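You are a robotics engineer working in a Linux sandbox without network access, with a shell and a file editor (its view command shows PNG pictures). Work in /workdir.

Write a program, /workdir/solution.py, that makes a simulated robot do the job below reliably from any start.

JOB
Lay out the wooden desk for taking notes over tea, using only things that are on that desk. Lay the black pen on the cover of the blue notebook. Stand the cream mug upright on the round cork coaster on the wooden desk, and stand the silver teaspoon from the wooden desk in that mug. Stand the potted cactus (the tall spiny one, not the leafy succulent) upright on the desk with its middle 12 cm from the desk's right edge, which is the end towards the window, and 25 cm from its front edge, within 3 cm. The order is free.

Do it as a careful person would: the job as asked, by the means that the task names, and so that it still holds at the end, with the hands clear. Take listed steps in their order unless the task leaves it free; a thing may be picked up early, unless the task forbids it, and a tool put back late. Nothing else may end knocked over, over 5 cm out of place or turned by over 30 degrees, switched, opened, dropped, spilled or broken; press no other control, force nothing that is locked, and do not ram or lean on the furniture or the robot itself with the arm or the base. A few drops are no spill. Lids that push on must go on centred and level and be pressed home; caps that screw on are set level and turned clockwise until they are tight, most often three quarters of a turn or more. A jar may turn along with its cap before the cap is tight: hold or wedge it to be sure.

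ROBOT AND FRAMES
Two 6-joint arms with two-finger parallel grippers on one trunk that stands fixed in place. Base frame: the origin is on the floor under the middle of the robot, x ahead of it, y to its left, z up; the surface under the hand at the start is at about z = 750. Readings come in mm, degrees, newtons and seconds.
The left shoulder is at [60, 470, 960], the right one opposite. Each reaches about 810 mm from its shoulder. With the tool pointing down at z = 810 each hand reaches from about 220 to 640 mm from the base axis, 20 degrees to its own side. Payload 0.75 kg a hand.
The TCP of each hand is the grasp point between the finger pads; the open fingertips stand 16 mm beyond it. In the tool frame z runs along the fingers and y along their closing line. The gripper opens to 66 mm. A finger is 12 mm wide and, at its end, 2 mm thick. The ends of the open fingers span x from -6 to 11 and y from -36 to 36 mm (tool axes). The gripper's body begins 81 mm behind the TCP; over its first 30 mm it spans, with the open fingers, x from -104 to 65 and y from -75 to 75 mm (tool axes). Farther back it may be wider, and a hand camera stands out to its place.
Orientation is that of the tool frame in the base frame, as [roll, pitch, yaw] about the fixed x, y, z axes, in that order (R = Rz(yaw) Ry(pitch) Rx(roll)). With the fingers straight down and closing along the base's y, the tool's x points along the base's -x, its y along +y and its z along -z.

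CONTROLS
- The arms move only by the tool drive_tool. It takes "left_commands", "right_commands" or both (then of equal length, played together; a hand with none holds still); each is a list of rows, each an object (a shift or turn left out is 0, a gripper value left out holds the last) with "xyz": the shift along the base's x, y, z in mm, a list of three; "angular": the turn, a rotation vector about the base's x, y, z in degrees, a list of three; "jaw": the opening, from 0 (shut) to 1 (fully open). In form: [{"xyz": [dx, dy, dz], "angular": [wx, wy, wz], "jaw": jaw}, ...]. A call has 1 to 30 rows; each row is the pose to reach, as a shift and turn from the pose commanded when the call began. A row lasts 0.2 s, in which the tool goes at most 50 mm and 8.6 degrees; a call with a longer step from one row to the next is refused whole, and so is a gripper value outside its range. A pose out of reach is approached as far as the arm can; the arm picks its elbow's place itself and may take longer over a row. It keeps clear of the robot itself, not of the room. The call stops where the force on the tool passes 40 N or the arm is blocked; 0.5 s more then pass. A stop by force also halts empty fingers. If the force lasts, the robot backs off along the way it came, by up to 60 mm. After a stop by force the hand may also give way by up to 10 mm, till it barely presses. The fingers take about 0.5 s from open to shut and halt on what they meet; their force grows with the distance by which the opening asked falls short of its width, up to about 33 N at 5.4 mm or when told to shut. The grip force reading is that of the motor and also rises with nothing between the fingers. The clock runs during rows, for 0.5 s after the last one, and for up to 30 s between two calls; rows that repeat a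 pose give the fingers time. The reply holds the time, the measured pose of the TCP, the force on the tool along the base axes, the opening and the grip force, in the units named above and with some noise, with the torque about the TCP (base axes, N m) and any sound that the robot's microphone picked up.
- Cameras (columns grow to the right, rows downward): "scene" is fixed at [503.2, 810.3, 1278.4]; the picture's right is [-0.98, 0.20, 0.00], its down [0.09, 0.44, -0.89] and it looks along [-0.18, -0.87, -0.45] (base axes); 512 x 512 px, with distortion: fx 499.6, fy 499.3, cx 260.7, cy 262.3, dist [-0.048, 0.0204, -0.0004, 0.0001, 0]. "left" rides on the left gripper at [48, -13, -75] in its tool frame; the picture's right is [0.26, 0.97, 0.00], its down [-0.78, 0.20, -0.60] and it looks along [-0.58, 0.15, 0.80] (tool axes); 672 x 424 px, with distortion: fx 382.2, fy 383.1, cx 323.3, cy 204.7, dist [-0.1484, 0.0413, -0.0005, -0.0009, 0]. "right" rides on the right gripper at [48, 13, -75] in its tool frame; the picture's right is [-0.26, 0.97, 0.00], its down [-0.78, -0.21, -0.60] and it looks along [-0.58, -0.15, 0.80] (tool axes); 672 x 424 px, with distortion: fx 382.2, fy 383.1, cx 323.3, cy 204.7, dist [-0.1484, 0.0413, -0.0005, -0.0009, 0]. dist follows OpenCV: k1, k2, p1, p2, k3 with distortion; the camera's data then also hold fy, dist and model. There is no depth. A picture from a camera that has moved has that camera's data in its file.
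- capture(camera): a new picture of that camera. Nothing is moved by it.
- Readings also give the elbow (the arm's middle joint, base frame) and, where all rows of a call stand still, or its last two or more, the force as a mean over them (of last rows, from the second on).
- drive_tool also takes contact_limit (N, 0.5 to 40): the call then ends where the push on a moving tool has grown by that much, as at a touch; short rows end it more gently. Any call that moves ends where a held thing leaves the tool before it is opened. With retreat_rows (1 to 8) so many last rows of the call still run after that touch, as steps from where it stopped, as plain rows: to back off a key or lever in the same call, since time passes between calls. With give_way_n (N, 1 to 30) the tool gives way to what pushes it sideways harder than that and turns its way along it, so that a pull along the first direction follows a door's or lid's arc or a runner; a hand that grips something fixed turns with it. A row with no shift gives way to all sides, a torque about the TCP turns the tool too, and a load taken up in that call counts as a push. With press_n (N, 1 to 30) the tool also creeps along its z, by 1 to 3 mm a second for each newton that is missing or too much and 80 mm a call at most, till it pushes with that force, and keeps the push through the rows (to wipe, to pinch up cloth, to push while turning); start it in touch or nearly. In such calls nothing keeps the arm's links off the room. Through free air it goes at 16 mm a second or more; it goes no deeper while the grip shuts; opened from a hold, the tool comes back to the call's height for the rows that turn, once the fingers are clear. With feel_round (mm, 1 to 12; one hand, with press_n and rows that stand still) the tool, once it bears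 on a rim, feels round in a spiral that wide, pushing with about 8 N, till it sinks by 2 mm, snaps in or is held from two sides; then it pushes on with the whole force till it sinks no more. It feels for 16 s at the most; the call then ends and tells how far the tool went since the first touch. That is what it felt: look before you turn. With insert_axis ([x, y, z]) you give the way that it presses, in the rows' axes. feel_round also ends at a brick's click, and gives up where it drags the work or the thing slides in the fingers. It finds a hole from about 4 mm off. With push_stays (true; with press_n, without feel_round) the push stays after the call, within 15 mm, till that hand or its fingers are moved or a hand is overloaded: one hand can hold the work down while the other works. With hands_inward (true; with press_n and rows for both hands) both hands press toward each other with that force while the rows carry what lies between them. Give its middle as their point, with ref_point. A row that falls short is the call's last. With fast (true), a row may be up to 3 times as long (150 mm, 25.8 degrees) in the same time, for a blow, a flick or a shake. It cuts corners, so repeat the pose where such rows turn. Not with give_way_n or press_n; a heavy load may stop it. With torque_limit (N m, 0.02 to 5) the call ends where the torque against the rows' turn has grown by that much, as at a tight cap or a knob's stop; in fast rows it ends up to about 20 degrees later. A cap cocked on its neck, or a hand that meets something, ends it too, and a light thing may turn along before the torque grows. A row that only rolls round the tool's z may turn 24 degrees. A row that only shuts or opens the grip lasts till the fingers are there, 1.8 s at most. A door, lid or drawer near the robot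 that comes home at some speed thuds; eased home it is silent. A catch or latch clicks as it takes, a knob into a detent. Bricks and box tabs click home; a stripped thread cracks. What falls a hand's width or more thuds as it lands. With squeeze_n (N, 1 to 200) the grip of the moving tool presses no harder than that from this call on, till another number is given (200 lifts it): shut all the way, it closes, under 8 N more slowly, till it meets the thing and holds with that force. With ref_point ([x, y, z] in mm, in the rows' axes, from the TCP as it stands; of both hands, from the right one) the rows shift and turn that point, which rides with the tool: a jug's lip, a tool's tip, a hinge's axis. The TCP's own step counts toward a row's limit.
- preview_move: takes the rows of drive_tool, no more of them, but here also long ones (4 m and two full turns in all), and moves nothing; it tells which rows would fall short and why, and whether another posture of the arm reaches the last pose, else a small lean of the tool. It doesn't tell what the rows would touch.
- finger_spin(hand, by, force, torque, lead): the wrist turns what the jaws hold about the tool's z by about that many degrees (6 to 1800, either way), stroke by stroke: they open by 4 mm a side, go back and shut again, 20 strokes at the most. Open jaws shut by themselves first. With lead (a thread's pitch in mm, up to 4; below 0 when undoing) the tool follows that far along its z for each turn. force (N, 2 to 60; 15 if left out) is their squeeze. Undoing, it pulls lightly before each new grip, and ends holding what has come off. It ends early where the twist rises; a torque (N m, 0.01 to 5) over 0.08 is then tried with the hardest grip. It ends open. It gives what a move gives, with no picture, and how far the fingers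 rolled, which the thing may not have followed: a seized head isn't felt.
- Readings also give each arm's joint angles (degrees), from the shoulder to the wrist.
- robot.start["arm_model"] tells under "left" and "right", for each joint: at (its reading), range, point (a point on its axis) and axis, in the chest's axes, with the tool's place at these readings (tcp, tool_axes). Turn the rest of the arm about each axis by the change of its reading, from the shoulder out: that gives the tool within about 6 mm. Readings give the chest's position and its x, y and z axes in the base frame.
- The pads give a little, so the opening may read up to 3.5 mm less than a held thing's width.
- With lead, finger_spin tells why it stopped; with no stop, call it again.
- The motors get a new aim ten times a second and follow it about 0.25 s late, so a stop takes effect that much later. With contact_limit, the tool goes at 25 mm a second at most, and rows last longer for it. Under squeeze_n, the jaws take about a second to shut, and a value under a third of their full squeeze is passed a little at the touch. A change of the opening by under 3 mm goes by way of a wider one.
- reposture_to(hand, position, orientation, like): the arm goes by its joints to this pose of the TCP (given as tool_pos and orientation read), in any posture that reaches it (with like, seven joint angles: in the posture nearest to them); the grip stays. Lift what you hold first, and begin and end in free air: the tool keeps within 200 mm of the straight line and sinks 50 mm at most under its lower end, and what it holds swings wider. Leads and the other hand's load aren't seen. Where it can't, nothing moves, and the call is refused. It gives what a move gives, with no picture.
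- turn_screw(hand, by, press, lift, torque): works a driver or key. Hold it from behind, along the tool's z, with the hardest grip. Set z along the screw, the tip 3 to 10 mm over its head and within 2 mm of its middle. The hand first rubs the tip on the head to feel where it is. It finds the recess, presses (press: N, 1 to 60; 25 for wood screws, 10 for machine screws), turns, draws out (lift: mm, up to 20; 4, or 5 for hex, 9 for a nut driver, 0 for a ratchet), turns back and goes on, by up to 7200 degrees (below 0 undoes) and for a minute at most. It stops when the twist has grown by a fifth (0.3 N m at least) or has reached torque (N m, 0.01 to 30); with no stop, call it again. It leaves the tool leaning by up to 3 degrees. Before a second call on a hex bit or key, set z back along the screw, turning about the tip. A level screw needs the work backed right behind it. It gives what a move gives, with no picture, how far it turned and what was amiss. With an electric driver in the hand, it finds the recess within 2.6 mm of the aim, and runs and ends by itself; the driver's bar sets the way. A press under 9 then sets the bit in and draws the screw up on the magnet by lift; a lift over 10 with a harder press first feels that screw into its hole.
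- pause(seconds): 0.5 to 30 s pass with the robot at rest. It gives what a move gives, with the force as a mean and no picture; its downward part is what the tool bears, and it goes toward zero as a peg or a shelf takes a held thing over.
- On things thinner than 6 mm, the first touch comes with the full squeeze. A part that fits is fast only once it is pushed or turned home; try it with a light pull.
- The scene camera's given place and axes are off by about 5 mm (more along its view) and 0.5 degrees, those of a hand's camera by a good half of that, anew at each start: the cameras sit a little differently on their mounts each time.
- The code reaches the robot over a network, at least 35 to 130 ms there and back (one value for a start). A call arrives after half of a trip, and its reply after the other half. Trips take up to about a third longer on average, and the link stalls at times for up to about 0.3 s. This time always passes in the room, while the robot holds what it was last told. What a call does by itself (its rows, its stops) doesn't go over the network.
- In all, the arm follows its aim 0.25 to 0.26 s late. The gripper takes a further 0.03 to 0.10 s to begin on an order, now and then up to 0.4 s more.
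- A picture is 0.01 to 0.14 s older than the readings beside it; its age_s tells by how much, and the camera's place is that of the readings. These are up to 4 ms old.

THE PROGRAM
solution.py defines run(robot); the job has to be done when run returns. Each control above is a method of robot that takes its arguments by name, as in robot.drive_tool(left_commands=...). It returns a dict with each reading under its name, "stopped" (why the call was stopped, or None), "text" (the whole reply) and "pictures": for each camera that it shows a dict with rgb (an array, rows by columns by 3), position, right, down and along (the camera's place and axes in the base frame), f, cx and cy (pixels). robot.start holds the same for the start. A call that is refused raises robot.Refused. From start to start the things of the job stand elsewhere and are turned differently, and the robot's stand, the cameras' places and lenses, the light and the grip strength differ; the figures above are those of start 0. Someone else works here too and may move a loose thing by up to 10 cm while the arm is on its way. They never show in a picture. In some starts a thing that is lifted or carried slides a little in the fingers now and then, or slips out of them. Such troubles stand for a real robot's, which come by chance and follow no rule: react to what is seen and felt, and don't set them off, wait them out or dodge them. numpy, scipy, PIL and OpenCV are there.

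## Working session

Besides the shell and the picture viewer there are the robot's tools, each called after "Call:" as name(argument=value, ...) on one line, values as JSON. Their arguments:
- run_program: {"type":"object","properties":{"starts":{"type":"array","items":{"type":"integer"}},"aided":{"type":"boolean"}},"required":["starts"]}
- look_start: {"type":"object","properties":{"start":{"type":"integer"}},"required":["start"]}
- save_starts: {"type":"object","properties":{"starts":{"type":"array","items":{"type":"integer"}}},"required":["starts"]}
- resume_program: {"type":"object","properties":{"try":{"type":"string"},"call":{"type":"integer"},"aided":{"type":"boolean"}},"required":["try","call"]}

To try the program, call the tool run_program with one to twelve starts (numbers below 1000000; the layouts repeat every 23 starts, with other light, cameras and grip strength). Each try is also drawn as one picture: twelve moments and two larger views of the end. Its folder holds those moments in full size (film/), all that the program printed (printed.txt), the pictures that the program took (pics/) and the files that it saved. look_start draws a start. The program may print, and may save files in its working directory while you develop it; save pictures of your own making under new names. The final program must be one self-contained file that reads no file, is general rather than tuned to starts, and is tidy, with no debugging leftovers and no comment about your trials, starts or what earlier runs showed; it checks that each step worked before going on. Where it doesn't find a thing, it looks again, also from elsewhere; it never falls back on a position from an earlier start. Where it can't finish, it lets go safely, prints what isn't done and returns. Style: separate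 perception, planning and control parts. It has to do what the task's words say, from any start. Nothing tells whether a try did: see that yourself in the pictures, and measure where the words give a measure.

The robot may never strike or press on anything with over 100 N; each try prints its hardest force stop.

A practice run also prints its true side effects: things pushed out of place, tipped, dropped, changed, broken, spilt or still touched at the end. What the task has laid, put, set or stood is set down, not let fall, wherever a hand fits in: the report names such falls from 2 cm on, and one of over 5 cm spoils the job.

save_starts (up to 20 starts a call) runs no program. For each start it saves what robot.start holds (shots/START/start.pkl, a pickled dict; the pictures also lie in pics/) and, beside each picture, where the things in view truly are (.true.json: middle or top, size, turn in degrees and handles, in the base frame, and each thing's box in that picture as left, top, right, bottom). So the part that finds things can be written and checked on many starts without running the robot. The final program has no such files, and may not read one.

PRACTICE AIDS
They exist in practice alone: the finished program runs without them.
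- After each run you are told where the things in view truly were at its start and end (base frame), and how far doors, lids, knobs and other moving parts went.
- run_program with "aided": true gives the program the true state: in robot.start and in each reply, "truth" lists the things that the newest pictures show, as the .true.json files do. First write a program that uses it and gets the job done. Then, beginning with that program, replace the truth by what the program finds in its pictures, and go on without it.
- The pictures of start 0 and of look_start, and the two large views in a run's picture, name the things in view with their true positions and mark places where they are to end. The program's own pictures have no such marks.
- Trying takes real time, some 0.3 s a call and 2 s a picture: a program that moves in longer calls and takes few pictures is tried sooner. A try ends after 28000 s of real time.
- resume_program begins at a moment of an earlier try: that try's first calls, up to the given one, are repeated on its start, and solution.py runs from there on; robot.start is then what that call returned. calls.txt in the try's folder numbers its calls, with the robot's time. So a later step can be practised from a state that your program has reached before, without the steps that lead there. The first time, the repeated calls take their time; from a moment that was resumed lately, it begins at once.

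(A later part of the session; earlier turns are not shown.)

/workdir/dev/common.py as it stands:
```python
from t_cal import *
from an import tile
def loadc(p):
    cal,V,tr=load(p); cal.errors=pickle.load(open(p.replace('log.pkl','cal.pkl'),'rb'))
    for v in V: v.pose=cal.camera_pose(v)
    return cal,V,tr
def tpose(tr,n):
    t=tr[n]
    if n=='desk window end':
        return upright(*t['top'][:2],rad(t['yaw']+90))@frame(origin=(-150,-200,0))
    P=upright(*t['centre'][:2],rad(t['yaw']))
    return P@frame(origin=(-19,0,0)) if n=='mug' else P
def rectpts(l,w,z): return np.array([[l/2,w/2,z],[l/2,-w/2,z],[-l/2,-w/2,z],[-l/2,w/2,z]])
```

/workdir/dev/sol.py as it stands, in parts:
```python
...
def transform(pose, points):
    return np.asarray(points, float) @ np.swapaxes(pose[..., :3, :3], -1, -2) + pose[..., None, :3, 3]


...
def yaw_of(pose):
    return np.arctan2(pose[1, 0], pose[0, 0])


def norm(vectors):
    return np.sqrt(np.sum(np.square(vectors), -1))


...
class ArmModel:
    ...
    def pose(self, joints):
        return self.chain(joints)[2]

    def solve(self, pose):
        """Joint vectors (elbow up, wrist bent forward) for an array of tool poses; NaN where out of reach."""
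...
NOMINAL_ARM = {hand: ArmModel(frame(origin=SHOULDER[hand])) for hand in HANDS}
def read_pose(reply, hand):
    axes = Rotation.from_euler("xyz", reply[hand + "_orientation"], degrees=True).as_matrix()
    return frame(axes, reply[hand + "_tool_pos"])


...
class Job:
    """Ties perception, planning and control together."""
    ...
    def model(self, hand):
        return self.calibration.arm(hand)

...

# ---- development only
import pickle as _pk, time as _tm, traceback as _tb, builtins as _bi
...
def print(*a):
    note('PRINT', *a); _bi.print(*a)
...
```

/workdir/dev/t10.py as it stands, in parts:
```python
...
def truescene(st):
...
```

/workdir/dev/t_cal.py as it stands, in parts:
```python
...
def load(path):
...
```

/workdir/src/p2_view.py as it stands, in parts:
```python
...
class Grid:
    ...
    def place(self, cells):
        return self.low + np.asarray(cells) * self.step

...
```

View /workdir/runs/009_start2/film.png

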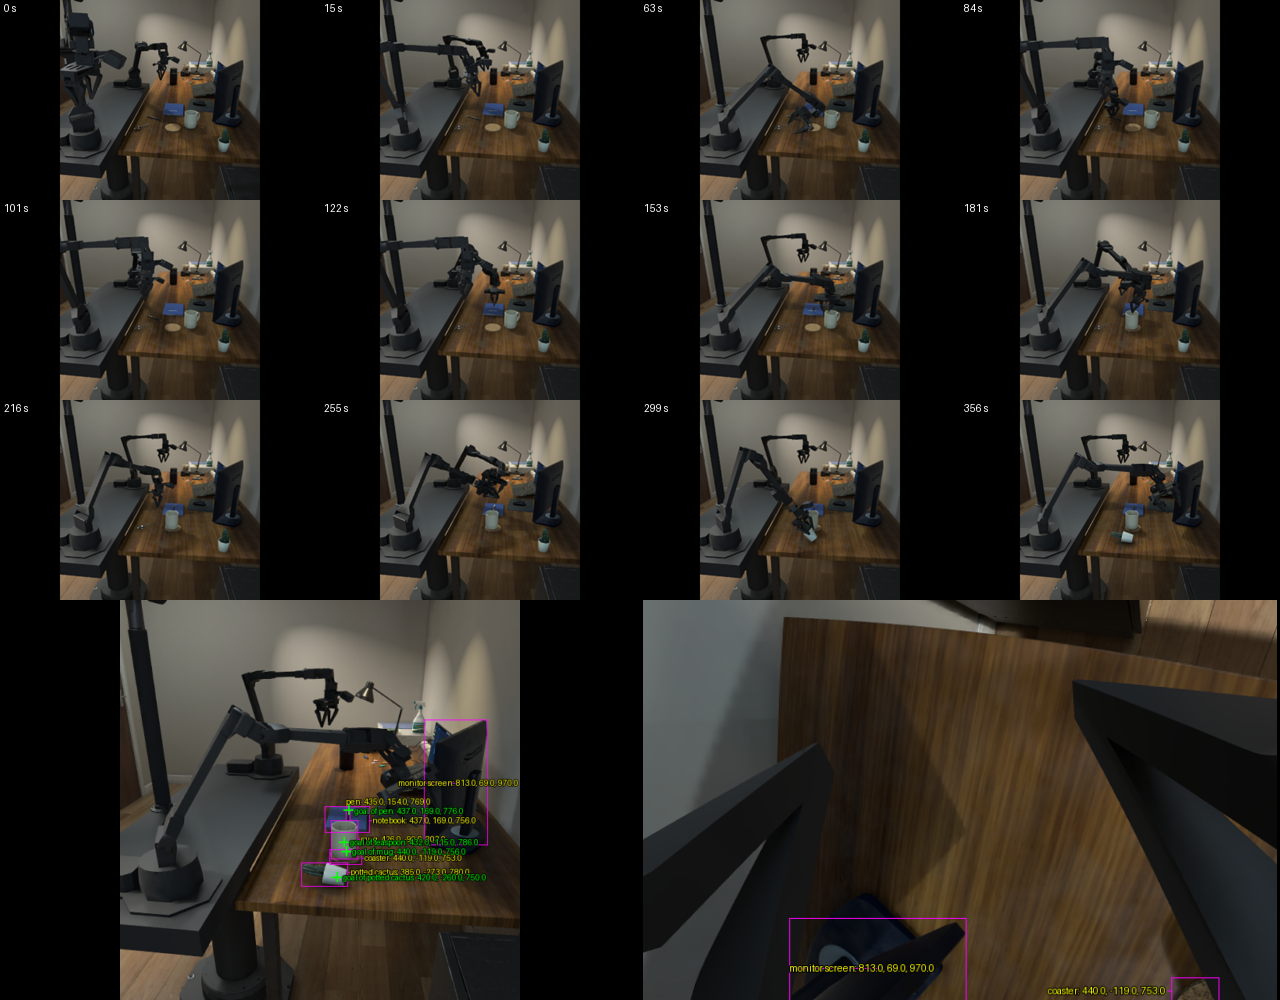

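```bash
cd /workdir && grep -n "^\[1[34]" runs/009_start2/notes.txt | cut -c1-250 | head -40; ls runs/009_start2/pics | tail -30; python3 -c "
from PIL import Image
im=Image.open('runs/009_start2/film/10_299s.png'); print(im.size)
w,h=im.size
im.crop((int(w*.3),int(h*.4),int(w*.85),int(h*.85))).resize((880,720),Image.LANCZOS).save('view/c1.png')"; grep -n "cactus" runs/009_start0/notes.txt | cut -c1-250
```

```text
9:[14]   moved left miss [-0.1  1.  -3.6] run [-1  1 -1 -1  1 -1] lag [ 0.08 -0.02  0.83  0.15 -0.14  0.25] F [-13.1, 13.2, -11.4]
10:[14]   moved right miss [-1.6 -0.6  0. ] run [ 1  1 -1  1  1  1] lag [-0.33 -0.08  1.66  0.04 -0.97 -0.35] F [-12.8, -12.2, -11.2]
178:[131]   moved right miss [-0.3   0.03  0.03] run [ 1 -1 -1  1  1 -1] lag [-0.11  2.51  0.79  0.3  -0.44  0.2 ] F [-0.7, -2.8, -8.5]
179:[133]   moved right miss [ 1.33 -0.38 -0.13] run [-1  1 -1  1 -1 -1] lag [ 0.12  0.24  0.92 -0.04 -0.02  0.02] F [-8.2, -10.3, -0.3]
180:[134] standing spoon [ 451.35 -127.54  826.79] 0.715925789934601 1.0
181:[134] plan cactus [None, ('right', 2.16)]
182:[135]   moved left miss [ 1.9 -0.3 -6. ] run [ 1 -1  1  1  1 -1] lag [ 0.37  2.23 -0.2  -0.12 -0.27  0.56] F [12.9, -2.8, 5.2]
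183:[136]   moved right miss [-5.33 -2.22 -4.31] run [-1  1  1 -1 -1  1] lag [ 0.3  -0.3   1.56 -0.47 -0.12  0.87] F [-7.7, -2.4, 4.1]
184:[137] relocate cactus [ 704. -324.  750.] [(array([ 703.4, -323. ,  750. ]), 0.59, 0.9, 1.0), (array([ 703.4, -323. ,  750. ]), 0.45, 0.9, 1.0), (array([ 704.7, -326.1,  750. ]), 0.28, 0.63, 1.0), (array([ 709. , -325.1,  750. ]), 0.18, 0.51, 1.0
185:[137] plan cactus [('right', 1.96)]
186:[138]   moved right miss [3.31 3.12 0.17] run [ 1  1  1 -1 -1  1] lag [0.03 0.38 0.24 0.01 0.18 0.25] F [-0.6, 0.3, 4.2]
187:[139] relocate cactus [ 703. -323.  750.] [(array([ 702.6, -322.6,  750. ]), 0.54, 0.88, 0.6), (array([ 702.6, -322.6,  750. ]), 0.44, 0.88, 0.6), (array([ 718.7, -339.1,  750. ]), 0.14, 0.34, 0.75), (array([ 737.7, -328.3,  750. ]), 0.12, 0.27, 
188:[140]   moved right miss [-0.63 -0.82 -0.3 ] run [-1  1 -1  0 -1 -1] lag [ 0.25  0.3   1.1  -0.12  0.21  0.6 ] F [-18.3, -7.1, 5.4]
189:[141]   moved right miss [2.   0.15 0.69] run [-1  1 -1  1 -1 -1] lag [ 0.12  0.51  0.52  0.53  0.12 -0.5 ] F [-22.2, -8.4, 5.3]
190:[141] grasp miss [1.94 0.19 0.59] [-1.7   0.84  0.75]
191:[143] gripped cactus 53.2 [ 2.19 -0.7   1.  ]
192:[143] gap 53.2
193:[144]   moved right miss [ -2.23  -3.03 -11.89] run [ 0 -1  0  1  1 -1] lag [-0.15  3.49  0.16  0.47 -0.44 -0.23] F [18.9, 5.3, -10.2]
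194:[144] gap 53.2
195:[145]   moved right miss [ 4.17  2.4  10.32] run [ 1 -1  1 -1  1  1] lag [-0.17  2.23 -0.29  0.75 -0.25 -0.72] F [11.2, 8.4, -8.8]
196:[145] gap 52.6
197:[146]   moved right miss [2.33 1.9  8.17] run [ 1  1  1 -1 -1  1] lag [ 0.04 -0.46 -0.26  0.05  0.65 -0.16] F [-3.6, -1.1, 14.4]
198:[147]   moved right miss [2.83 2.9  7.57] run [-1  1  0  1 -1 -1] lag [ 0.27 -1.35 -0.25 -0.68  0.82 -0.5 ] F [-9.9, -3.7, 22.4]
199:[148]   moved right miss [2.43 2.8  7.17] run [-1  1  0  1  0  0] lag [ 0.42 -2.23 -0.28 -1.5   0.78 -0.1 ] F [-9.5, -4.4, 29.8]
200:[149]   moved right miss [1.03 2.9  5.87] run [-1  1  0  1  0  0] lag [ 0.6  -2.26 -0.41 -1.24  0.7   0.2 ] F [-10.4, -2.6, 28.4]
139_right.json
139_right.png
141_right.json
141_right.png
151_left.json
151_left.png
162_right.json
162_right.png
165_right.json
165_right.png
168_right.json
168_right.png
188_right.json
188_right.png
191_right.json
191_right.png
193_right.json
193_right.png
195_right.json
195_right.png
197_right.json
197_right.png
201_left.json
201_left.png
203_left.json
203_left.png
205_left.json
205_left.png
208_right.json
208_right.png
(640, 400)
19:[23] search cactus [(array([ 656., -152.,  750.]), 0.54, 0.78, 7.85), (array([ 656., -154.,  750.]), 0.29, 0.68, 7.85), (array([ 652., -144.,  750.]), 0.12, 0.3, 7.68)]
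25:[23] relocate cactus [ 656. -152.  750.] [(array([ 655.9, -151.7,  750. ]), 0.55, 0.78, 7.85), (array([ 655.9, -151.7,  750. ]), 0.39, 0.78, 7.85), (array([ 660., -151.,  750.]), 0.26, 0.58, 7.76)]
189:[157] plan cactus [None, ('right', 1.81)]
192:[160] relocate cactus [ 656. -152.  750.] [(array([ 656.1, -152.2,  750. ]), 0.48, 0.77, 1.0), (array([ 656.1, -152.2,  750. ]), 0.38, 0.77, 1.0), (array([ 660.8, -148.4,  750. ]), 0.16, 0.41, 1.0), (array([ 650.6, -171.5,  750. ]), 0.08, 0.21, 1
193:[160] plan cactus [('right', 1.66)]
195:[162] relocate cactus [ 656. -152.  750.] [(array([ 655.4, -152.6,  750. ]), 0.41, 0.83, 0.61), (array([ 655.6, -152.5,  750. ]), 0.38, 0.83, 0.61), (array([ 667.5, -116.8,  750. ]), 0.1, 0.28, 0.87), (array([ 649.9, -169.3,  750. ]), 0.09, 0.32,
203:[170] gripped cactus 53.0 [-0.29 -1.35 -1.35]
215:[180] relocate cactus [ 470. -214.  750.] [(array([ 471.9, -212.5,  750. ]), 0.29, 0.52, 1.0), (array([ 471.9, -212.5,  750. ]), 0.26, 0.51, 1.0), (array([ 460.1, -187.6,  750. ]), 0.08, 0.28, 1.0), (array([ 476.7, -232.9,  750. ]), 0.03, 0.08, 1
```

View /workdir/view/c1.png

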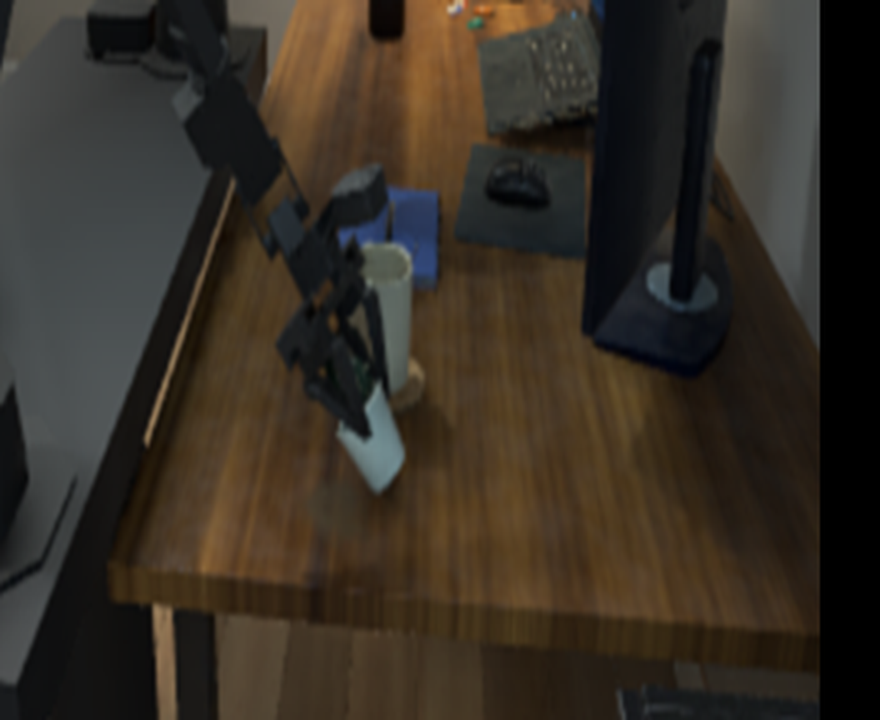

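```bash
cd /workdir && python3 -c "
import pickle,numpy as np
s,L=pickle.load(open('runs/009_start2/rec.pkl','rb'))
print([k for k in L[140][2]])
for i in list(range(136,160)):
    n,k,o=L[i]
    t=[x for x in o.get('truth',[]) if 'cactus' in x['name']]
    print(i+1,n,list(o.get('pictures',{})),len(k.get('right_commands',[])),t)
print(L[144][2]['text'])
for r in L[144][1]['right_commands']: print(np.round(r['xyz'],1),np.round(r['angular'],1))
"; sed -n 165,185p runs/009_start2/calls.txt | cut -c1-200
```

```text
['stopped', 'text', 'time', 'left_tool_pos', 'left_orientation', 'left_force', 'left_moment', 'left_finger_gap', 'left_gripper_force', 'left_joint angles', 'left_elbow', 'right_tool_pos', 'right_orientation', 'right_force', 'right_moment', 'right_finger_gap', 'right_gripper_force', 'right_joint angles', 'right_elbow', "right joints allow a turn about the tool's z of", 'chest position', 'chest axes', 'truth', 'pictures']
137 capture ['right'] 0 [{'name': 'potted cactus', 'centre': [706.0, -323.0, 811.0], 'size': [59.0, 59.0, 123.0], 'yaw': 41.0, 'tilt': 0, 'foot_top_z': [750.0, 873.0]}]
138 drive_tool [] 14 [{'name': 'potted cactus', 'centre': [706.0, -323.0, 811.0], 'size': [59.0, 59.0, 123.0], 'yaw': 41.0, 'tilt': 0, 'foot_top_z': [750.0, 873.0]}]
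139 capture ['right'] 0 [{'name': 'potted cactus', 'centre': [706.0, -323.0, 811.0], 'size': [59.0, 59.0, 123.0], 'yaw': 41.0, 'tilt': 0, 'foot_top_z': [750.0, 873.0]}]
140 drive_tool [] 4 [{'name': 'potted cactus', 'centre': [706.0, -323.0, 811.0], 'size': [59.0, 59.0, 123.0], 'yaw': 41.0, 'tilt': 0, 'foot_top_z': [750.0, 873.0]}]
141 drive_tool [] 9 [{'name': 'potted cactus', 'centre': [706.0, -323.0, 811.0], 'size': [59.0, 59.0, 123.0], 'yaw': 41.0, 'tilt': 0, 'foot_top_z': [750.0, 873.0]}]
142 drive_tool [] 2 [{'name': 'potted cactus', 'centre': [706.0, -323.0, 811.0], 'size': [59.0, 59.0, 123.0], 'yaw': 41.0, 'tilt': 0, 'foot_top_z': [750.0, 873.0]}]
143 drive_tool [] 5 [{'name': 'potted cactus', 'centre': [706.0, -323.0, 812.0], 'size': [59.0, 59.0, 123.0], 'yaw': 41.0, 'tilt': 0, 'foot_top_z': [750.0, 873.0]}]
144 drive_tool [] 5 [{'name': 'potted cactus', 'centre': [704.0, -326.0, 825.0], 'size': [59.0, 59.0, 123.0], 'yaw': 41.0, 'tilt': 1, 'foot_top_z': [762.0, 887.0]}]
145 drive_tool [] 14 [{'name': 'potted cactus', 'centre': [414.0, -258.0, 828.0], 'size': [59.0, 59.0, 123.0], 'yaw': 46.0, 'tilt': 40, 'foot_top_z': [754.0, 901.0]}]
146 drive_tool [] 5 [{'name': 'potted cactus', 'centre': [413.0, -258.0, 811.0], 'size': [59.0, 59.0, 123.0], 'yaw': 46.0, 'tilt': 41, 'foot_top_z': [737.0, 884.0]}]
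147 drive_tool [] 3 [{'name': 'potted cactus', 'centre': [413.0, -258.0, 810.0], 'size': [59.0, 59.0, 123.0], 'yaw': 48.0, 'tilt': 41, 'foot_top_z': [737.0, 884.0]}]
148 drive_tool [] 3 [{'name': 'potted cactus', 'centre': [413.0, -258.0, 810.0], 'size': [59.0, 59.0, 123.0], 'yaw': 47.0, 'tilt': 42, 'foot_top_z': [737.0, 883.0]}]
149 drive_tool [] 3 [{'name': 'potted cactus', 'centre': [411.0, -257.0, 809.0], 'size': [59.0, 59.0, 123.0], 'yaw': 47.0, 'tilt': 45, 'foot_top_z': [736.0, 882.0]}]
150 drive_tool [] 3 [{'name': 'potted cactus', 'centre': [412.0, -257.0, 809.0], 'size': [59.0, 59.0, 123.0], 'yaw': 48.0, 'tilt': 44, 'foot_top_z': [737.0, 882.0]}]
151 drive_tool [] 6 [{'name': 'potted cactus', 'centre': [415.0, -257.0, 810.0], 'size': [59.0, 59.0, 123.0], 'yaw': 47.0, 'tilt': 43, 'foot_top_z': [737.0, 883.0]}]
152 drive_tool [] 0 [{'name': 'potted cactus', 'centre': [415.0, -257.0, 810.0], 'size': [59.0, 59.0, 123.0], 'yaw': 47.0, 'tilt': 43, 'foot_top_z': [737.0, 883.0]}]
153 drive_tool [] 3 [{'name': 'potted cactus', 'centre': [385.0, -273.0, 780.0], 'size': [59.0, 59.0, 123.0], 'yaw': 66.0, 'tilt': 83, 'foot_top_z': [734.0, 826.0]}]
154 drive_tool [] 7 [{'name': 'potted cactus', 'centre': [385.0, -273.0, 780.0], 'size': [59.0, 59.0, 123.0], 'yaw': 66.0, 'tilt': 83, 'foot_top_z': [734.0, 826.0]}]
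155 reposture_to [] 0 [{'name': 'potted cactus', 'centre': [385.0, -273.0, 780.0], 'size': [59.0, 59.0, 123.0], 'yaw': 66.0, 'tilt': 83, 'foot_top_z': [734.0, 826.0]}]
156 drive_tool [] 1 [{'name': 'potted cactus', 'centre': [385.0, -273.0, 780.0], 'size': [59.0, 59.0, 123.0], 'yaw': 66.0, 'tilt': 83, 'foot_top_z': [734.0, 826.0]}]
157 drive_tool [] 13 [{'name': 'potted cactus', 'centre': [385.0, -273.0, 780.0], 'size': [59.0, 59.0, 123.0], 'yaw': 66.0, 'tilt': 83, 'foot_top_z': [734.0, 826.0]}]
158 capture ['right'] 0 [{'name': 'potted cactus', 'centre': [385.0, -273.0, 780.0], 'size': [59.0, 59.0, 123.0], 'yaw': 66.0, 'tilt': 83, 'foot_top_z': [734.0, 826.0]}]
159 drive_tool [] 20 [{'name': 'potted cactus', 'centre': [385.0, -273.0, 780.0], 'size': [59.0, 59.0, 123.0], 'yaw': 66.0, 'tilt': 83, 'foot_top_z': [734.0, 826.0]}]
160 capture ['right'] 0 [{'name': 'potted cactus', 'centre': [385.0, -273.0, 780.0], 'size': [59.0, 59.0, 123.0], 'yaw': 66.0, 'tilt': 83, 'foot_top_z': [734.0, 826.0]}]
time: 296.5
left_tool_pos: [329.4, 440.9, 1074.3]
left_orientation: [-179.9, -0.8, 159.1]
left_force: [5.8, -0.6, 0.4]
left_moment: [-0.05, -0.08, -0.04]
left_finger_gap: 65.6
left_gripper_force: 0.2
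left_joint angles: [6.3, -16.1, 0.0, 104.3, -0.2, 92.6, -14.6]
left_elbow: [34.0, 473.1, 1265.2]
right_tool_pos: [422.8, -261.3, 830.8]
right_orientation: [176.9, 40.9, 158.4]
right_force: [11.2, 8.4, -8.8]
right_moment: [0.36, 0.19, 0.27]
right_finger_gap: 52.6
right_gripper_force: 33.2
right_joint angles: [46.1, 20.4, 0.0, 122.3, -69.2, 38.6, 123.6]
right_elbow: [170.9, -353.9, 1219.9]
right joints allow a turn about the tool's z of: [50.0, -300.0]
chest position: [-0.0, -0.0, 959.9]
chest axes: [[1.0, 0.0, 0.0], [0.0, 1.0, 0.0], [0.0, 0.0, 1.0]]
[-10.3   3.    0.1] [ 0.5 -0.1  0.4]
[-34.7   8.7  -0.9] [0.7 0.2 0.4]
[-59.2  14.4  -1.9] [0.8 0.5 0.4]
[-83.6  20.1  -2.8] [1.  0.7 0.5]
[-108.2   25.7   -3.8] [1.1 1.  0.5]
[-132.8   31.2   -4.7] [1.3 1.3 0.5]
[-157.7   34.8   -5.4] [1.  1.6 0.1]
[-182.3   40.2   -6.1] [1.1 1.8 0.1]
[-206.9   45.7   -6.7] [1.2 2.1 0.1]
[-231.5   51.1   -7.3] [1.3 2.3 0. ]
[-256.2   56.6   -7.9] [1.4 2.6 0. ]
[-281.    62.1   -8.4] [1.5 2.8 0. ]
[-287.    63.2   -8.7] [ 1.8  2.  -0. ]
[-287.    63.2   -8.7] [ 1.8  2.  -0. ]
165 331.7 s drive_tool
166 331.9 s capture
167 335.8 s drive_tool
168 338.5 s drive_tool
169 338.6 s capture
170 341.7 s drive_tool
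171 341.9 s capture
172 345.9 s drive_tool
173 346.1 s capture
174 351.4 s drive_tool
175 355.4 s drive_tool
176 355.6 s capture
```

```bash
cd /workdir && cat dev/t8.py | head -30; cat dev/t_cal.py | head -40; cat > dev/t11.py <<'E'
from t10 import *
for st in range(23):
    sc=truescene(st)
    print('%2d'%st,'desk',sc.desk.pose[:2,3].round(),' '.join('%s(%.0f,%.0f,%.0f)'%(n[:3],*t.place[:2],np.degrees(yaw_of(t.pose))) for n,t in sc.things.items()))
E
python3 dev/t11.py; python3 dev/t10.py
```

```text
from common import *
TN={'mug':'mug','cactus':'potted cactus','notebook':'notebook','coaster':'coaster','pen':'pen','spoon':'teaspoon'}
def gauge(F,tr):
    A=np.array([F[n].place[:2] for n in TN if F.get(n)]); B=np.array([tpose(tr,TN[n])[:2,3] for n in TN if F.get(n)])
    x=least_squares(lambda x:(A@turn(2,x[2]/500)[:2,:2].T+x[:2]-B).ravel(),np.zeros(3),loss='cauchy',f_scale=2).x
    return upright(x[0],x[1],x[2]/500,0)
if __name__=='__main__':
  for p in sys.argv[1:]:
    cal,V,tr=loadc(p); S=[Sight(v) for v in V if v.camera!='scene']; D=inverse(tpose(tr,'desk window end'))
    def allowed(pl):
        u=pl@D[:2,:2].T+D[:2,3]; return (u>0).all(-1)&(u[...,0]<700)
    F={}; t=time.time()
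    for n in TN:
        for s in S: s.leave_out([F[k] for k in('mug','cactus') if F.get(k)])
        F[n]=find_thing(n,S,Grid((130,-620),(880,520),2. if n in('pen','spoon') else 3.),allowed)
    G=gauge(F,tr); print(p,'%.1fs'%(time.time()-t),'gauge',G[:2,3],np.degrees(yaw_of(G)).round(2))
    for n,f in F.items():
        E=inverse(tpose(tr,TN[n]))@G@f.pose
        print('   %-8s'%n,E[:2,3],'%5.0f'%np.degrees(yaw_of(E)),'like %.2f sup %.2f seen %.1f'%(f.likeness,f.support,f.seen),'| rivals',[(round(float(r.likeness),2),round(float(r.support),2)) for _,r in f.rivals if norm(r.place-f.place)>12])
import sys,pickle,time; sys.path.insert(0,'/workdir/dev')
from sol import *
np.set_printoptions(suppress=True,linewidth=200,precision=2,floatmode='fixed',sign=' ')
def load(path):
    log,start=pickle.load(open(path,'rb')); cal=Calibration(start); V=[]
    pics=[(h,start['pictures'][h]) for h in HANDS]+[(c,r['pictures'][c]) for c,s,r in log]
    for c,p in pics:
        v=View(c,p)
        if c!='scene':
            T=v.stated@inverse(cal.stated_mount[c]); v.joints=NOMINAL_ARM[c].solve(T)
            for s in(-1,1): v.hide(transform(T,finger_corners(66,s)),16)
        V.append(v)
    tr={}
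    for t in start['truth']+[t for c,s,r in log for t in r['truth']]:
        if t['name']=='coaster' and 'top' in t: continue
        tr[t['name']]=t
    return cal,V,tr
if __name__=='__main__':
  for p in sys.argv[1:]:
    cal,V,tr=load(p); t=time.time(); cal.learn(V)
    E=np.vstack([np.einsum('nij,nj->ni',w,cal._land(*a)[0]-cal._land(*b)[0]) for a,b,w in cal.matches])
    u=np.r_[[57.3]*6,1,1,1,[57.3]*3]; u=np.r_[u,u[6:],u,u[6:],u[6:]]; sd=np.sqrt(np.diag(np.linalg.inv(cal.normal)))*u; e=cal.errors*u
    print(p,'%.1fs'%(time.time()-t),len(E),np.median(abs(E),0),(norm(E)<.6).mean().round(2),'scene',sum(len(w) for a,b,w in cal.matches if 'scene' in(a[0].camera,b[0].camera)))
    print('  L',e[:17],'\n  R',e[18:35],'S',e[36:]); 
    if p==sys.argv[1]: print('  sd',sd)
    pickle.dump(cal.errors,open(p.replace('log.pkl','cal.pkl'),'wb'))
 0 desk [ 220.00 -330.00] mug(535,122,-6) cac(656,-153,117) not(352,212,26) coa(480,-23,160) pen(334,-8,-121) spo(305,-199,152)
 1 desk [ 120.00 -280.00] mug(441,85,98) cac(723,-232,-112) not(352,311,-30) coa(390,-20,-90) pen(271,84,-59) spo(680,-850,-82)
 2 desk [ 170.00 -380.00] mug(548,-83,38) cac(706,-323,41) not(437,169,178) coa(440,-120,-90) pen(310,-7,-26) spo(255,-126,-130)
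 3 desk [ 220.00 -330.00] mug(631,90,-113) cac(677,-183,-178) not(367,252,-38) coa(490,-70,-90) pen(302,-33,-37) spo(401,-266,-85)
 4 desk [ 170.00 -330.00] mug(581,-10,-147) cac(572,-268,-82) not(416,270,-22) coa(320,-62,-179) pen(304,8,179) spo(312,-279,99)
 5 desk [ 170.00 -380.00] mug(596,64,-77) cac(557,-303,94) not(422,166,93) coa(393,-153,-174) pen(238,-31,-154) spo(267,-157,75)
 6 desk [ 170.00 -230.00] mug(615,113,-155) cac(626,-146,-85) not(390,282,-97) coa(440,30,-90) pen(280,9,-76) spo(227,-36,-88)
 7 desk [ 120.00 -380.00] mug(547,-133,39) cac(500,-242,-136) not(316,207,-93) coa(390,-120,-90) pen(234,-23,133) spo(218,-235,48)
 8 desk [ 220.00 -280.00] mug(658,166,177) cac(711,-217,-56) not(342,255,113) coa(490,-20,-90) pen(346,107,-3) spo(361,-20,-57)
 9 desk [  29.00 -282.00] mug(637,-240,-77) cac(545,-506,72) not(525,-37,-134) coa(458,-236,-44) pen(351,-88,-175) spo(290,-226,76)
10 desk [ 170.00 -430.00] mug(496,-9,-18) cac(715,-299,-162) not(315,91,172) coa(440,-170,-90) pen(301,-154,-41) spo(292,-347,-123)
11 desk [ 220.00 -280.00] mug(658,78,149) cac(614,-136,25) not(436,324,-1) coa(465,5,-98) pen(441,92,-175) spo(309,-139,-105)
12 desk [ 220.00 -380.00] mug(619,-155,104) cac(753,-290,10) not(361,204,-56) coa(490,-120,-90) pen(244,-51,-93) spo(337,-225,-84)
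13 desk [ 220.00 -280.00] mug(617,-91,91) cac(692,-217,109) not(367,289,-31) coa(472,-5,-178) pen(462,91,-161) spo(302,32,179)
14 desk [ 170.00 -380.00] mug(589,-58,-41) cac(710,-340,-81) not(340,149,-146) coa(328,-111,-78) pen(408,-9,176) spo(281,-310,-175)
15 desk [ 220.00 -330.00] mug(609,55,-67) cac(755,-292,-59) not(331,240,156) coa(490,-70,-90) pen(328,-49,-13) spo(286,-105,-3)
16 desk [ 170.00 -380.00] mug(573,-40,73) cac(541,-275,76) not(294,212,-12) coa(440,-120,-90) pen(320,-121,132) spo(305,-264,-143)
17 desk [ 220.00 -380.00] mug(544,40,-44) cac(611,-307,-60) not(397,215,87) coa(397,-113,177) pen(260,-57,-87) spo(287,-299,-74)
18 desk [ 220.00 -280.00] mug(686,144,-162) cac(580,-164,79) not(427,276,-3) coa(379,-4,-4) pen(274,93,10) spo(350,-157,-137)
19 desk [ 120.00 -280.00] mug(518,64,113) cac(642,-142,-9) not(356,329,-86) coa(376,29,93) pen(247,28,-99) spo(229,-131,27)
20 desk [ 170.00 -380.00] mug(583,-130,68) cac(597,-306,-44) not(338,207,168) coa(440,-120,-90) pen(264,-60,-163) spo(246,-179,-23)
21 desk [ 220.00 -380.00] mug(614,76,-55) cac(700,-312,6) not(438,225,-2) coa(464,-80,27) pen(303,-44,104) spo(323,-219,-150)
22 desk [ 220.00 -380.00] mug(583,69,-1) cac(642,-244,-100) not(349,212,-34) coa(466,-31,109) pen(326,-107,-124) spo(307,-268,85)
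 0 pen l 1.7 t 0/ 0 n2 | mug l 1.9 t30/30 n1 | spoon r 2.8 t30/40 n1 | cactus r 2.2 t50/50 n1 0.6s
 1 pen l 1.4 t 0/ 0 n1 | mug l 1.3 t10/10 n2 | spoon r 8.2 t38/42 n1 | cactus r 2.9 t43/43 n1 0.6s
 2 pen l 1.5 t 0/ 0 n2 | mug r 1.8 t20/20 n2 | spoon r 3.1 t20/50 n2 | cactus r 2.3 t43/43 n1 0.7s
 3 pen l 1.9 t 0/ 0 n1 | mug l 2.8 t40/40 n1 | spoon r 3.1 t20/50 n1 | cactus r 2.2 t43/42 n1 0.5s
 4 pen l 2.9 t 0/ 0 n1 | mug l 3.8 t40/40 n2 | spoon r 3.0 t30/40 n1 | cactus r 1.8 t43/43 n1 0.6s
 5 pen NONE              | mug l 3.6 t40/40 n1 | spoon r 3.7 t 0/70 n1 | cactus r 1.7 t43/43 n1 0.5s
 6 pen l 1.6 t 0/ 0 n1 | mug l 2.3 t30/30 n1 | spoon l 5.2 t10/60 n2 | cactus r 2.0 t43/43 n1 0.7s
 7 pen l 2.9 t 0/ 0 n2 | mug r 1.6 t10/10 n1 | spoon NONE              | cactus r 1.7 t43/42 n1 0.6s
 8 pen l 1.2 t 0/ 0 n1 | mug l 2.7 t30/30 n1 | spoon l 3.4 t10/60 n2 | cactus r 2.5 t50/50 n1 0.6s
 9 pen r 2.6 t12/12 n2 | mug r 1.8 t20/20 n1 | spoon r 3.7 t 0/70 n1 | cactus NONE              0.6s
10 pen r 2.1 t20/20 n2 | mug r 2.0 t20/20 n1 | spoon r 3.2 t20/50 n1 | cactus r 2.4 t43/42 n1 0.6s
11 pen l 1.6 t 0/ 0 n1 | mug l 4.9 t40/40 n1 | spoon l 3.1 t30/40 n2 | cactus r 2.0 t43/43 n1 0.6s
12 pen l 3.0 t16/16 n2 | mug r 1.9 t20/20 n1 | spoon r 3.1 t20/50 n1 | cactus r 3.2 t43/43 n1 0.5s
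13 pen l 1.7 t 0/ 0 n1 | mug r 2.5 t30/30 n1 | spoon l 3.5 t10/60 n2 | cactus r 2.2 t43/42 n1 0.6s
14 pen l 2.3 t10/10 n2 | mug r 2.7 t30/30 n1 | spoon r 2.8 t30/40 n1 | cactus r 2.2 t43/42 n1 0.6s
15 pen l 2.3 t10/10 n1 | mug l 2.9 t40/40 n1 | spoon r 4.0 t10/80 n2 | cactus r 3.2 t50/50 n1 0.6s
16 pen l 2.8 t30/30 n2 | mug r 2.7 t30/30 n2 | spoon r 3.6 t 0/70 n1 | cactus r 1.7 t43/43 n1 0.7s
17 pen l 2.1 t 0/ 0 n1 | mug l 2.8 t30/30 n2 | spoon r 3.1 t20/50 n1 | cactus r 1.8 t43/43 n1 0.6s
18 pen l 1.3 t 0/ 0 n1 | mug l 3.9 t40/40 n1 | spoon r 3.6 t 0/70 n1 | cactus r 1.8 t43/43 n1 0.5s
19 pen l 2.6 t 0/ 0 n1 | mug l 1.8 t20/20 n2 | spoon NONE              | cactus r 2.2 t43/43 n1 0.5s
20 pen l 2.2 t 0/ 0 n2 | mug r 1.7 t20/20 n1 | spoon r 5.3 t10/80 n2 | cactus r 1.9 t43/43 n1 0.6s
21 pen l 2.0 t10/10 n1 | mug l 2.8 t40/40 n1 | spoon r 3.5 t10/60 n1 | cactus r 2.1 t43/42 n1 0.5s
22 pen l 3.7 t40/40 n2 | mug l 2.0 t30/30 n1 | spoon r 3.5 t30/40 n1 | cactus r 2.0 t43/43 n1 0.5s
```

```bash
cd /workdir && cat > dev/devtail.py <<'E'
# ---- development only
import pickle as _pk, time as _tm, traceback as _tb, builtins as _bi
np.set_printoptions(suppress=True, linewidth=250, precision=2, legacy='1.25')
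_LOG, _NOTES, _ECHO, _JOB = [], [], [False], []
_TN = {'mug': 'mug', 'cactus': 'potted cactus', 'notebook': 'notebook', 'coaster': 'coaster', 'pen': 'pen', 'spoon': 'teaspoon'}
_MID = {'mug': (19, 0, 47.5), 'cactus': (0, 0, 61.5), 'notebook': (0, 0, 6.5), 'coaster': (0, 0, 3), 'pen': (0, 0, 5), 'spoon': (0, 0, 6.5)}
def note(*a):
    _NOTES.append('[%d] ' % len(_LOG) + ' '.join(str(x) for x in a))
    if _ECHO[0]: _bi.print(_NOTES[-1])
def print(*a):
    note('PRINT', *a); _bi.print(*a)
def _spy(o, last={}):
    if not _JOB or 'truth' not in o or 'left_tool_pos' not in o: return
    job = _JOB[0]
    for t in o['truth']:
        if 'centre' in t and t['name'] in _TN.values() and t['centre'][1] > -700:
            held = [h for h, l in job.loads.items() if l and _TN[l.name] == t['name']]
            if held:
                h = held[0]; l = job.loads[h]; T = job.model(h).pose(NOMINAL_ARM[h].solve(read_pose(o, h)))
                e = np.array(t['centre']) - transform(T @ l.pose, [_MID[l.name]])[0]
                note('    TRUE held', l.name, t['centre'], 'off', e.round(1), 'in tool', (e @ T[:3, :3]).round(1), 'tilt', t.get('tilt'), 'believed %.0f' % np.degrees(np.arccos(min(1, (T @ l.pose)[2, 2]))), 'gap', o[h + '_finger_gap'])
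            elif t['name'] not in last or norm(np.subtract(last[t['name']], t['centre'])) > 1.8:
                note('    TRUE', t['name'], t['centre'], 'yaw', t['yaw'], 'tilt', t.get('tilt'), 'was', last.get(t['name']))
            else: continue
            last[t['name']] = t['centre']
class _Rec:
    def __init__(s, r): s.r, s.start, s.Refused = r, r.start, r.Refused
    def __getattr__(s, n):
        def f(**k):
            try: o = getattr(s.r, n)(**k)
            except s.Refused as e:
                _LOG.append((n, k, str(e))); note('REFUSED', n, e); raise
            _LOG.append((n, k, dict(o))); _spy(o); return o
        return f
_init = Job.__init__
def _init2(s, r): _JOB[:] = [s]; _init(s, r)
Job.__init__ = _init2
_run = run
def run(robot):
    t = _tm.process_time()
    try: _run(_Rec(robot))
    except Exception: print(_tb.format_exc()[-700:])
    _bi.print('cpu %.0f calls %d' % (_tm.process_time() - t, len(_LOG)))
    if getattr(robot, 'is_replay', False): return
    open('notes.txt', 'w').write('\n'.join(_NOTES)); _pk.dump((dict(robot.start), _LOG), open('rec.pkl', 'wb'))
E
cat > dev/replay.py <<'E'
# replays a recorded run through its own solution.py (or the current build): replay(dir, stop_at=None, current=False)
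import sys,pickle,types
class Stop(BaseException): pass
class Replay:
    is_replay=True
    class Refused(Exception): pass
    def __init__(s,d,stop=None): s.start,s.log=pickle.load(open(d+'/rec.pkl','rb')); s.i=0; s.stop=stop
    def __getattr__(s,n):
        def f(**k):
            if s.i>=len(s.log) or s.stop is not None and s.i>=s.stop: raise Stop()
            m,_,o=s.log[s.i]; s.i+=1
            if m!=n: print('diverged at',s.i,m,n); raise Stop()
            if isinstance(o,str): raise s.Refused(o)
            return o
        return f
def module(d=None):
    src=open(d+'/solution.py' if d else '/workdir/dev/sol.py').read().split('# ---- development only')[0]+open('/workdir/dev/devtail.py').read()
    M=types.ModuleType('sol'); sys.modules['sol']=M; exec(compile(src,'sol','exec'),M.__dict__); return M
def replay(d,stop=None,current=False,M=None):
    M=M or module(None if current else d); r=Replay(d,stop)
    try: M.run(r)
    except Stop: pass
    return M,M._JOB[0],r
if __name__=='__main__':
    M,j,r=replay(sys.argv[1]); open(sys.argv[1]+'/notes2.txt','w').write('\n'.join(M._NOTES))
E
(python3 dev/replay.py runs/009_start0 &  python3 dev/replay.py runs/009_start2; wait) 2>&1 | tail -3; grep -h "TRUE\|put miss\|gripped" runs/009_start0/notes2.txt | cut -c1-170 | tail -n +7; grep -h teaspoon shots/1/pics/*.true.json | head -0; python3 -c "
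import json,glob
for f in glob.glob('shots/1/pics/*.true.json')+glob.glob('shots/24/pics/*.true.json'):
    print(f,[(t['centre'],t['yaw']) for t in json.load(open(f))['things'] if 'spoon' in t['name']])"; df -h /workdir | tail -1; du -sh runs/009_start0
```

```text
KeyError: 'cactus'

cpu 58 calls 176
[51] gripped pen 10.8 [ 0.65 -1.23  0.29]
[52]     TRUE held pen [336.0, -8.0, 782.0] off [ -7.4 -11.8  -0.2] in tool [-13.9  -0.4   0.2] tilt 0 believed 0 gap 10.5
[53]     TRUE held pen [360.0, 197.0, 806.0] off [  5.1 -13.9  -0. ] in tool [-14.7  -1.6   0.1] tilt 1 believed 1 gap 10.5
[54]     TRUE held pen [360.0, 198.0, 807.0] off [  5.  -13.5   0.1] in tool [-14.3  -1.6   0. ] tilt 1 believed 1 gap 10.5
[56]     TRUE held pen [362.0, 201.0, 779.0] off [  5.1 -13.2  -0.1] in tool [-14.1  -1.3   0.1] tilt 1 believed 0 gap 10.5
[57]     TRUE held pen [361.0, 200.0, 768.0] off [  5.1 -13.7   0.1] in tool [-14.5  -1.5  -0.2] tilt 1 believed 0 gap 10.5
[57] put miss [-0.02 -0.31 -0.11]
[58]     TRUE held pen [361.0, 200.0, 768.0] off [  4.8 -13.3  -0.1] in tool [-14.   -1.6   0.1] tilt 0 believed 0 gap 10.5
[59]     TRUE held pen [361.0, 199.0, 768.0] off [  4.1 -13.6  -0.4] in tool [-14.   -2.4   0.4] tilt 0 believed 0 gap 24.5
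[75]     TRUE mug [551.0, 122.0, 800.0] yaw -4.0 tilt 3 was [554.0, 120.0, 797.0]
[75] gripped mug 8.4 [-0.73  0.85 -0.04]
[76]     TRUE held mug [545.0, 122.0, 805.0] off [-3.2 -2.3 -2.4] in tool [1.  2.8 3.4] tilt 4 believed 2 gap 7.8
[77]     TRUE held mug [494.0, -24.0, 821.0] off [-3.2 -3.9 -2.6] in tool [2.1 3.2 4.3] tilt 5 believed 1 gap 7.4
[78]     TRUE held mug [494.0, -23.0, 817.0] off [-2.5 -3.9 -3. ] in tool [1.9 2.5 4.5] tilt 5 believed 1 gap 7.4
[80]     TRUE held mug [494.0, -27.0, 809.0] off [-3.3 -4.2 -3.3] in tool [1.9 3.3 5. ] tilt 6 believed 0 gap 7.4
[81]     TRUE held mug [496.0, -30.0, 806.0] off [-3.3 -4.7 -2.7] in tool [2.7 3.3 4.7] tilt 6 believed 1 gap 7.1
[81]     TRUE coaster [483.0, -25.0, 753.0] yaw 160.0 tilt 0 was [480.0, -23.0, 753.0]
[81] put miss [ 0.37 -2.07  4.78]
[82]     TRUE held mug [497.0, -30.0, 806.0] off [-2.2 -4.5 -3.1] in tool [2.3 2.2 4.9] tilt 6 believed 1 gap 7.1
[83]     TRUE held mug [496.0, -37.0, 803.0] off [ -3.7 -10.3  -7.2] in tool [ 5.1  3.8 11.5] tilt 0 believed 1 gap 26.4
[96]     TRUE mug [497.0, -27.0, 807.0] yaw 7.0 tilt 5 was [496.0, -37.0, 803.0]
[96]     TRUE coaster [486.0, -23.0, 753.0] yaw 160.0 tilt 0 was [483.0, -25.0, 753.0]
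[96] gripped mug 4.3 [-0.51 -1.12  0.01]
[97]     TRUE held mug [495.0, -30.0, 813.0] off [0.5 9.5 3.4] in tool [-10.1   0.1  -0.1] tilt 3 believed 2 gap 4.3
[98]     TRUE held mug [496.0, -15.0, 829.0] off [ 0.2 10.5  3. ] in tool [-10.9  -0.6   0.6] tilt 4 believed 1 gap 4.3
[99]     TRUE held mug [496.0, -16.0, 831.0] off [0.  9.9 3.8] in tool [-10.6  -0.4  -0.3] tilt 4 believed 1 gap 4.3
[101]     TRUE held mug [503.0, -12.0, 811.0] off [-0.7 10.3  3.3] in tool [-10.8   0.2   0.4] tilt 4 believed 1 gap 4.3
[102]     TRUE held mug [506.0, -9.0, 817.0] off [-0.1 10.1  3.5] in tool [-10.7  -0.5   0.2] tilt 5 believed 0 gap 4.3
[103]     TRUE held mug [506.0, -9.0, 821.0] off [-0.8  9.9  3.6] in tool [-10.6   0.2   0.1] tilt 5 believed 1 gap 4.3
[104]     TRUE held mug [502.0, -13.0, 813.0] off [-0.1 10.4  3.7] in tool [-11.   -0.4   0. ] tilt 4 believed 0 gap 4.3
[105]     TRUE held mug [502.0, -13.0, 811.0] off [-0.2 10.4  2.9] in tool [-10.7  -0.3   0.7] tilt 4 believed 1 gap 4.3
[106]     TRUE held mug [507.0, -11.0, 808.0] off [0.2 9.8 3.5] in tool [-10.4  -0.7   0. ] tilt 5 believed 0 gap 4.3
[106] put miss [2.16 0.48 0.53]
[107]     TRUE held mug [508.0, -10.0, 809.0] off [-0.3 10.   3.1] in tool [-10.5  -0.2   0.5] tilt 5 believed 1 gap 4.3
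[108]     TRUE held mug [510.0, -7.0, 803.0] off [ 1.7 11.7 -3.9] in tool [-9.5 -2.2  7.7] tilt 0 believed 1 gap 26.4
[122]     TRUE mug [509.0, -4.0, 803.0] yaw 18.0 tilt 0 was [510.0, -7.0, 803.0]
[122] gripped mug 5.3 [0.68 0.02 1.64]
[123]     TRUE held mug [509.0, -6.0, 821.0] off [-2.8  2.8 -1.5] in tool [-2.3  2.6  2.5] tilt 2 believed 0 gap 5.0
[124]     TRUE held mug [502.0, -12.0, 829.0] off [-3.1  3.4 -1.5] in tool [-2.9  2.7  2.7] tilt 2 believed 0 gap 5.0
[125]     TRUE held mug [502.0, -13.0, 830.0] off [-3.2  3.  -1. ] in tool [-2.7  2.9  2.1] tilt 2 believed 0 gap 5.0
[127]     TRUE held mug [499.0, -14.0, 804.0] off [-3.1  3.6 -1.4] in tool [-3.2  2.7  2.6] tilt 3 believed 1 gap 5.0
[128]     TRUE held mug [501.0, -12.0, 813.0] off [-3.   2.9 -0.9] in tool [-2.7  2.6  2. ] tilt 2 believed 1 gap 5.0
[129]     TRUE held mug [500.0, -12.0, 804.0] off [-3.   2.7 -1.2] in tool [-2.5  2.7  2.2] tilt 2 believed 0 gap 5.0
[129] put miss [-1.    0.58  1.56]
[130]     TRUE held mug [501.0, -11.0, 804.0] off [-2.5  3.3 -1.8] in tool [-2.7  2.1  2.9] tilt 2 believed 0 gap 5.0
[131]     TRUE held mug [499.0, -11.0, 803.0] off [-4.3  3.4 -3.4] in tool [-2.4  3.9  4.5] tilt 0 believed 0 gap 26.0
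[143] gripped spoon 7.1 [ 2.1  -1.57  0.34]
[144]     TRUE held spoon [304.0, -196.0, 788.0] off [-0.   0.4 -0. ] in tool [0.1 0.3 0.1] tilt 3 believed 1 gap 7.1
[145]     TRUE held spoon [486.0, 5.0, 927.0] off [-0.9 -0.3  1.2] in tool [-0.3  0.8 -1.2] tilt 69 believed 69 gap 7.1
[146]     TRUE held spoon [486.0, 5.0, 927.0] off [-1.4 -0.9  0.7] in tool [ 0.5  1.2 -1.3] tilt 69 believed 69 gap 7.1
[148]     TRUE held spoon [491.0, 10.0, 936.0] off [-0.7 -0.8  0.3] in tool [ 0.6  0.5 -0.8] tilt 70 believed 70 gap 7.1
[149]     TRUE held spoon [490.0, 9.0, 934.0] off [-0.8 -0.9  1.2] in tool [ 0.1  0.6 -1.6] tilt 70 believed 70 gap 7.1
[150]     TRUE held spoon [484.0, -4.0, 841.0] off [-0.7 -0.7  1.3] in tool [-0.2  0.5 -1.5] tilt 70 believed 70 gap 7.1
[151]     TRUE held spoon [483.0, -5.0, 828.0] off [-1.5 -0.9  0.8] in tool [ 0.4  1.2 -1.4] tilt 70 believed 70 gap 7.1
[151] put miss [-0.12  0.09 -2.7 ]
[152]     TRUE held spoon [483.0, -4.0, 828.0] off [-1.  -0.4  0.8] in tool [-0.   0.9 -1. ] tilt 70 believed 70 gap 7.1
[153]     TRUE held spoon [485.0, 2.0, 825.0] off [ 1.2  5.9 -2.2] in tool [-3.2  0.3  5.6] tilt 64 believed 70 gap 20.1
[170] gripped cactus 53.0 [-0.29 -1.35 -1.35]
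[171]     TRUE held cactus [654.0, -154.0, 829.0] off [-0.4 -0.3  0.6] in tool [-0.   0.2 -0.8] tilt 1 believed 1 gap 53.0
[172]     TRUE held cactus [470.0, -213.0, 841.0] off [-0.9 -0.3  0.1] in tool [-0.4  0.9  0.2] tilt 1 believed 1 gap 53.0
[173]     TRUE held cactus [469.0, -213.0, 823.0] off [-0.5  0.3  0.5] in tool [-0.7  0.2  0. ] tilt 0 believed 0 gap 53.0
[174]     TRUE held cactus [472.0, -213.0, 812.0] off [-0.2  0.3  0.7] in tool [-0.7 -0.1 -0.3] tilt 0 believed 0 gap 53.0
[174] put miss [ 1.8   0.95 -0.16]
[175]     TRUE held cactus [472.0, -213.0, 812.0] off [-0.3  0.1  0.6] in tool [-0.6  0.1 -0.2] tilt 0 believed 0 gap 53.0
[176]     TRUE held cactus [472.0, -214.0, 811.0] off [-0.5 -1.  -0.8] in tool [0.8 1.1 0.4] tilt 0 believed 0 gap 66.0
shots/1/pics/000_scene.true.json [([225.0, -155.0, 757.0], -105.0)]
shots/1/pics/000_right.true.json [([225.0, -155.0, 757.0], -105.0)]
shots/1/pics/000_left.true.json [([225.0, -155.0, 757.0], -105.0)]
shots/24/pics/000_scene.true.json [([225.0, -155.0, 757.0], -104.0), ([680.0, -850.0, 817.0], -82.0)]
shots/24/pics/000_right.true.json [([225.0, -155.0, 757.0], -104.0), ([680.0, -850.0, 817.0], -82.0)]
shots/24/pics/000_left.true.json [([225.0, -155.0, 757.0], -104.0), ([680.0, -850.0, 817.0], -82.0)]
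/dev/vda        252G  2.3G   79G   3% /
61M	runs/009_start0
```

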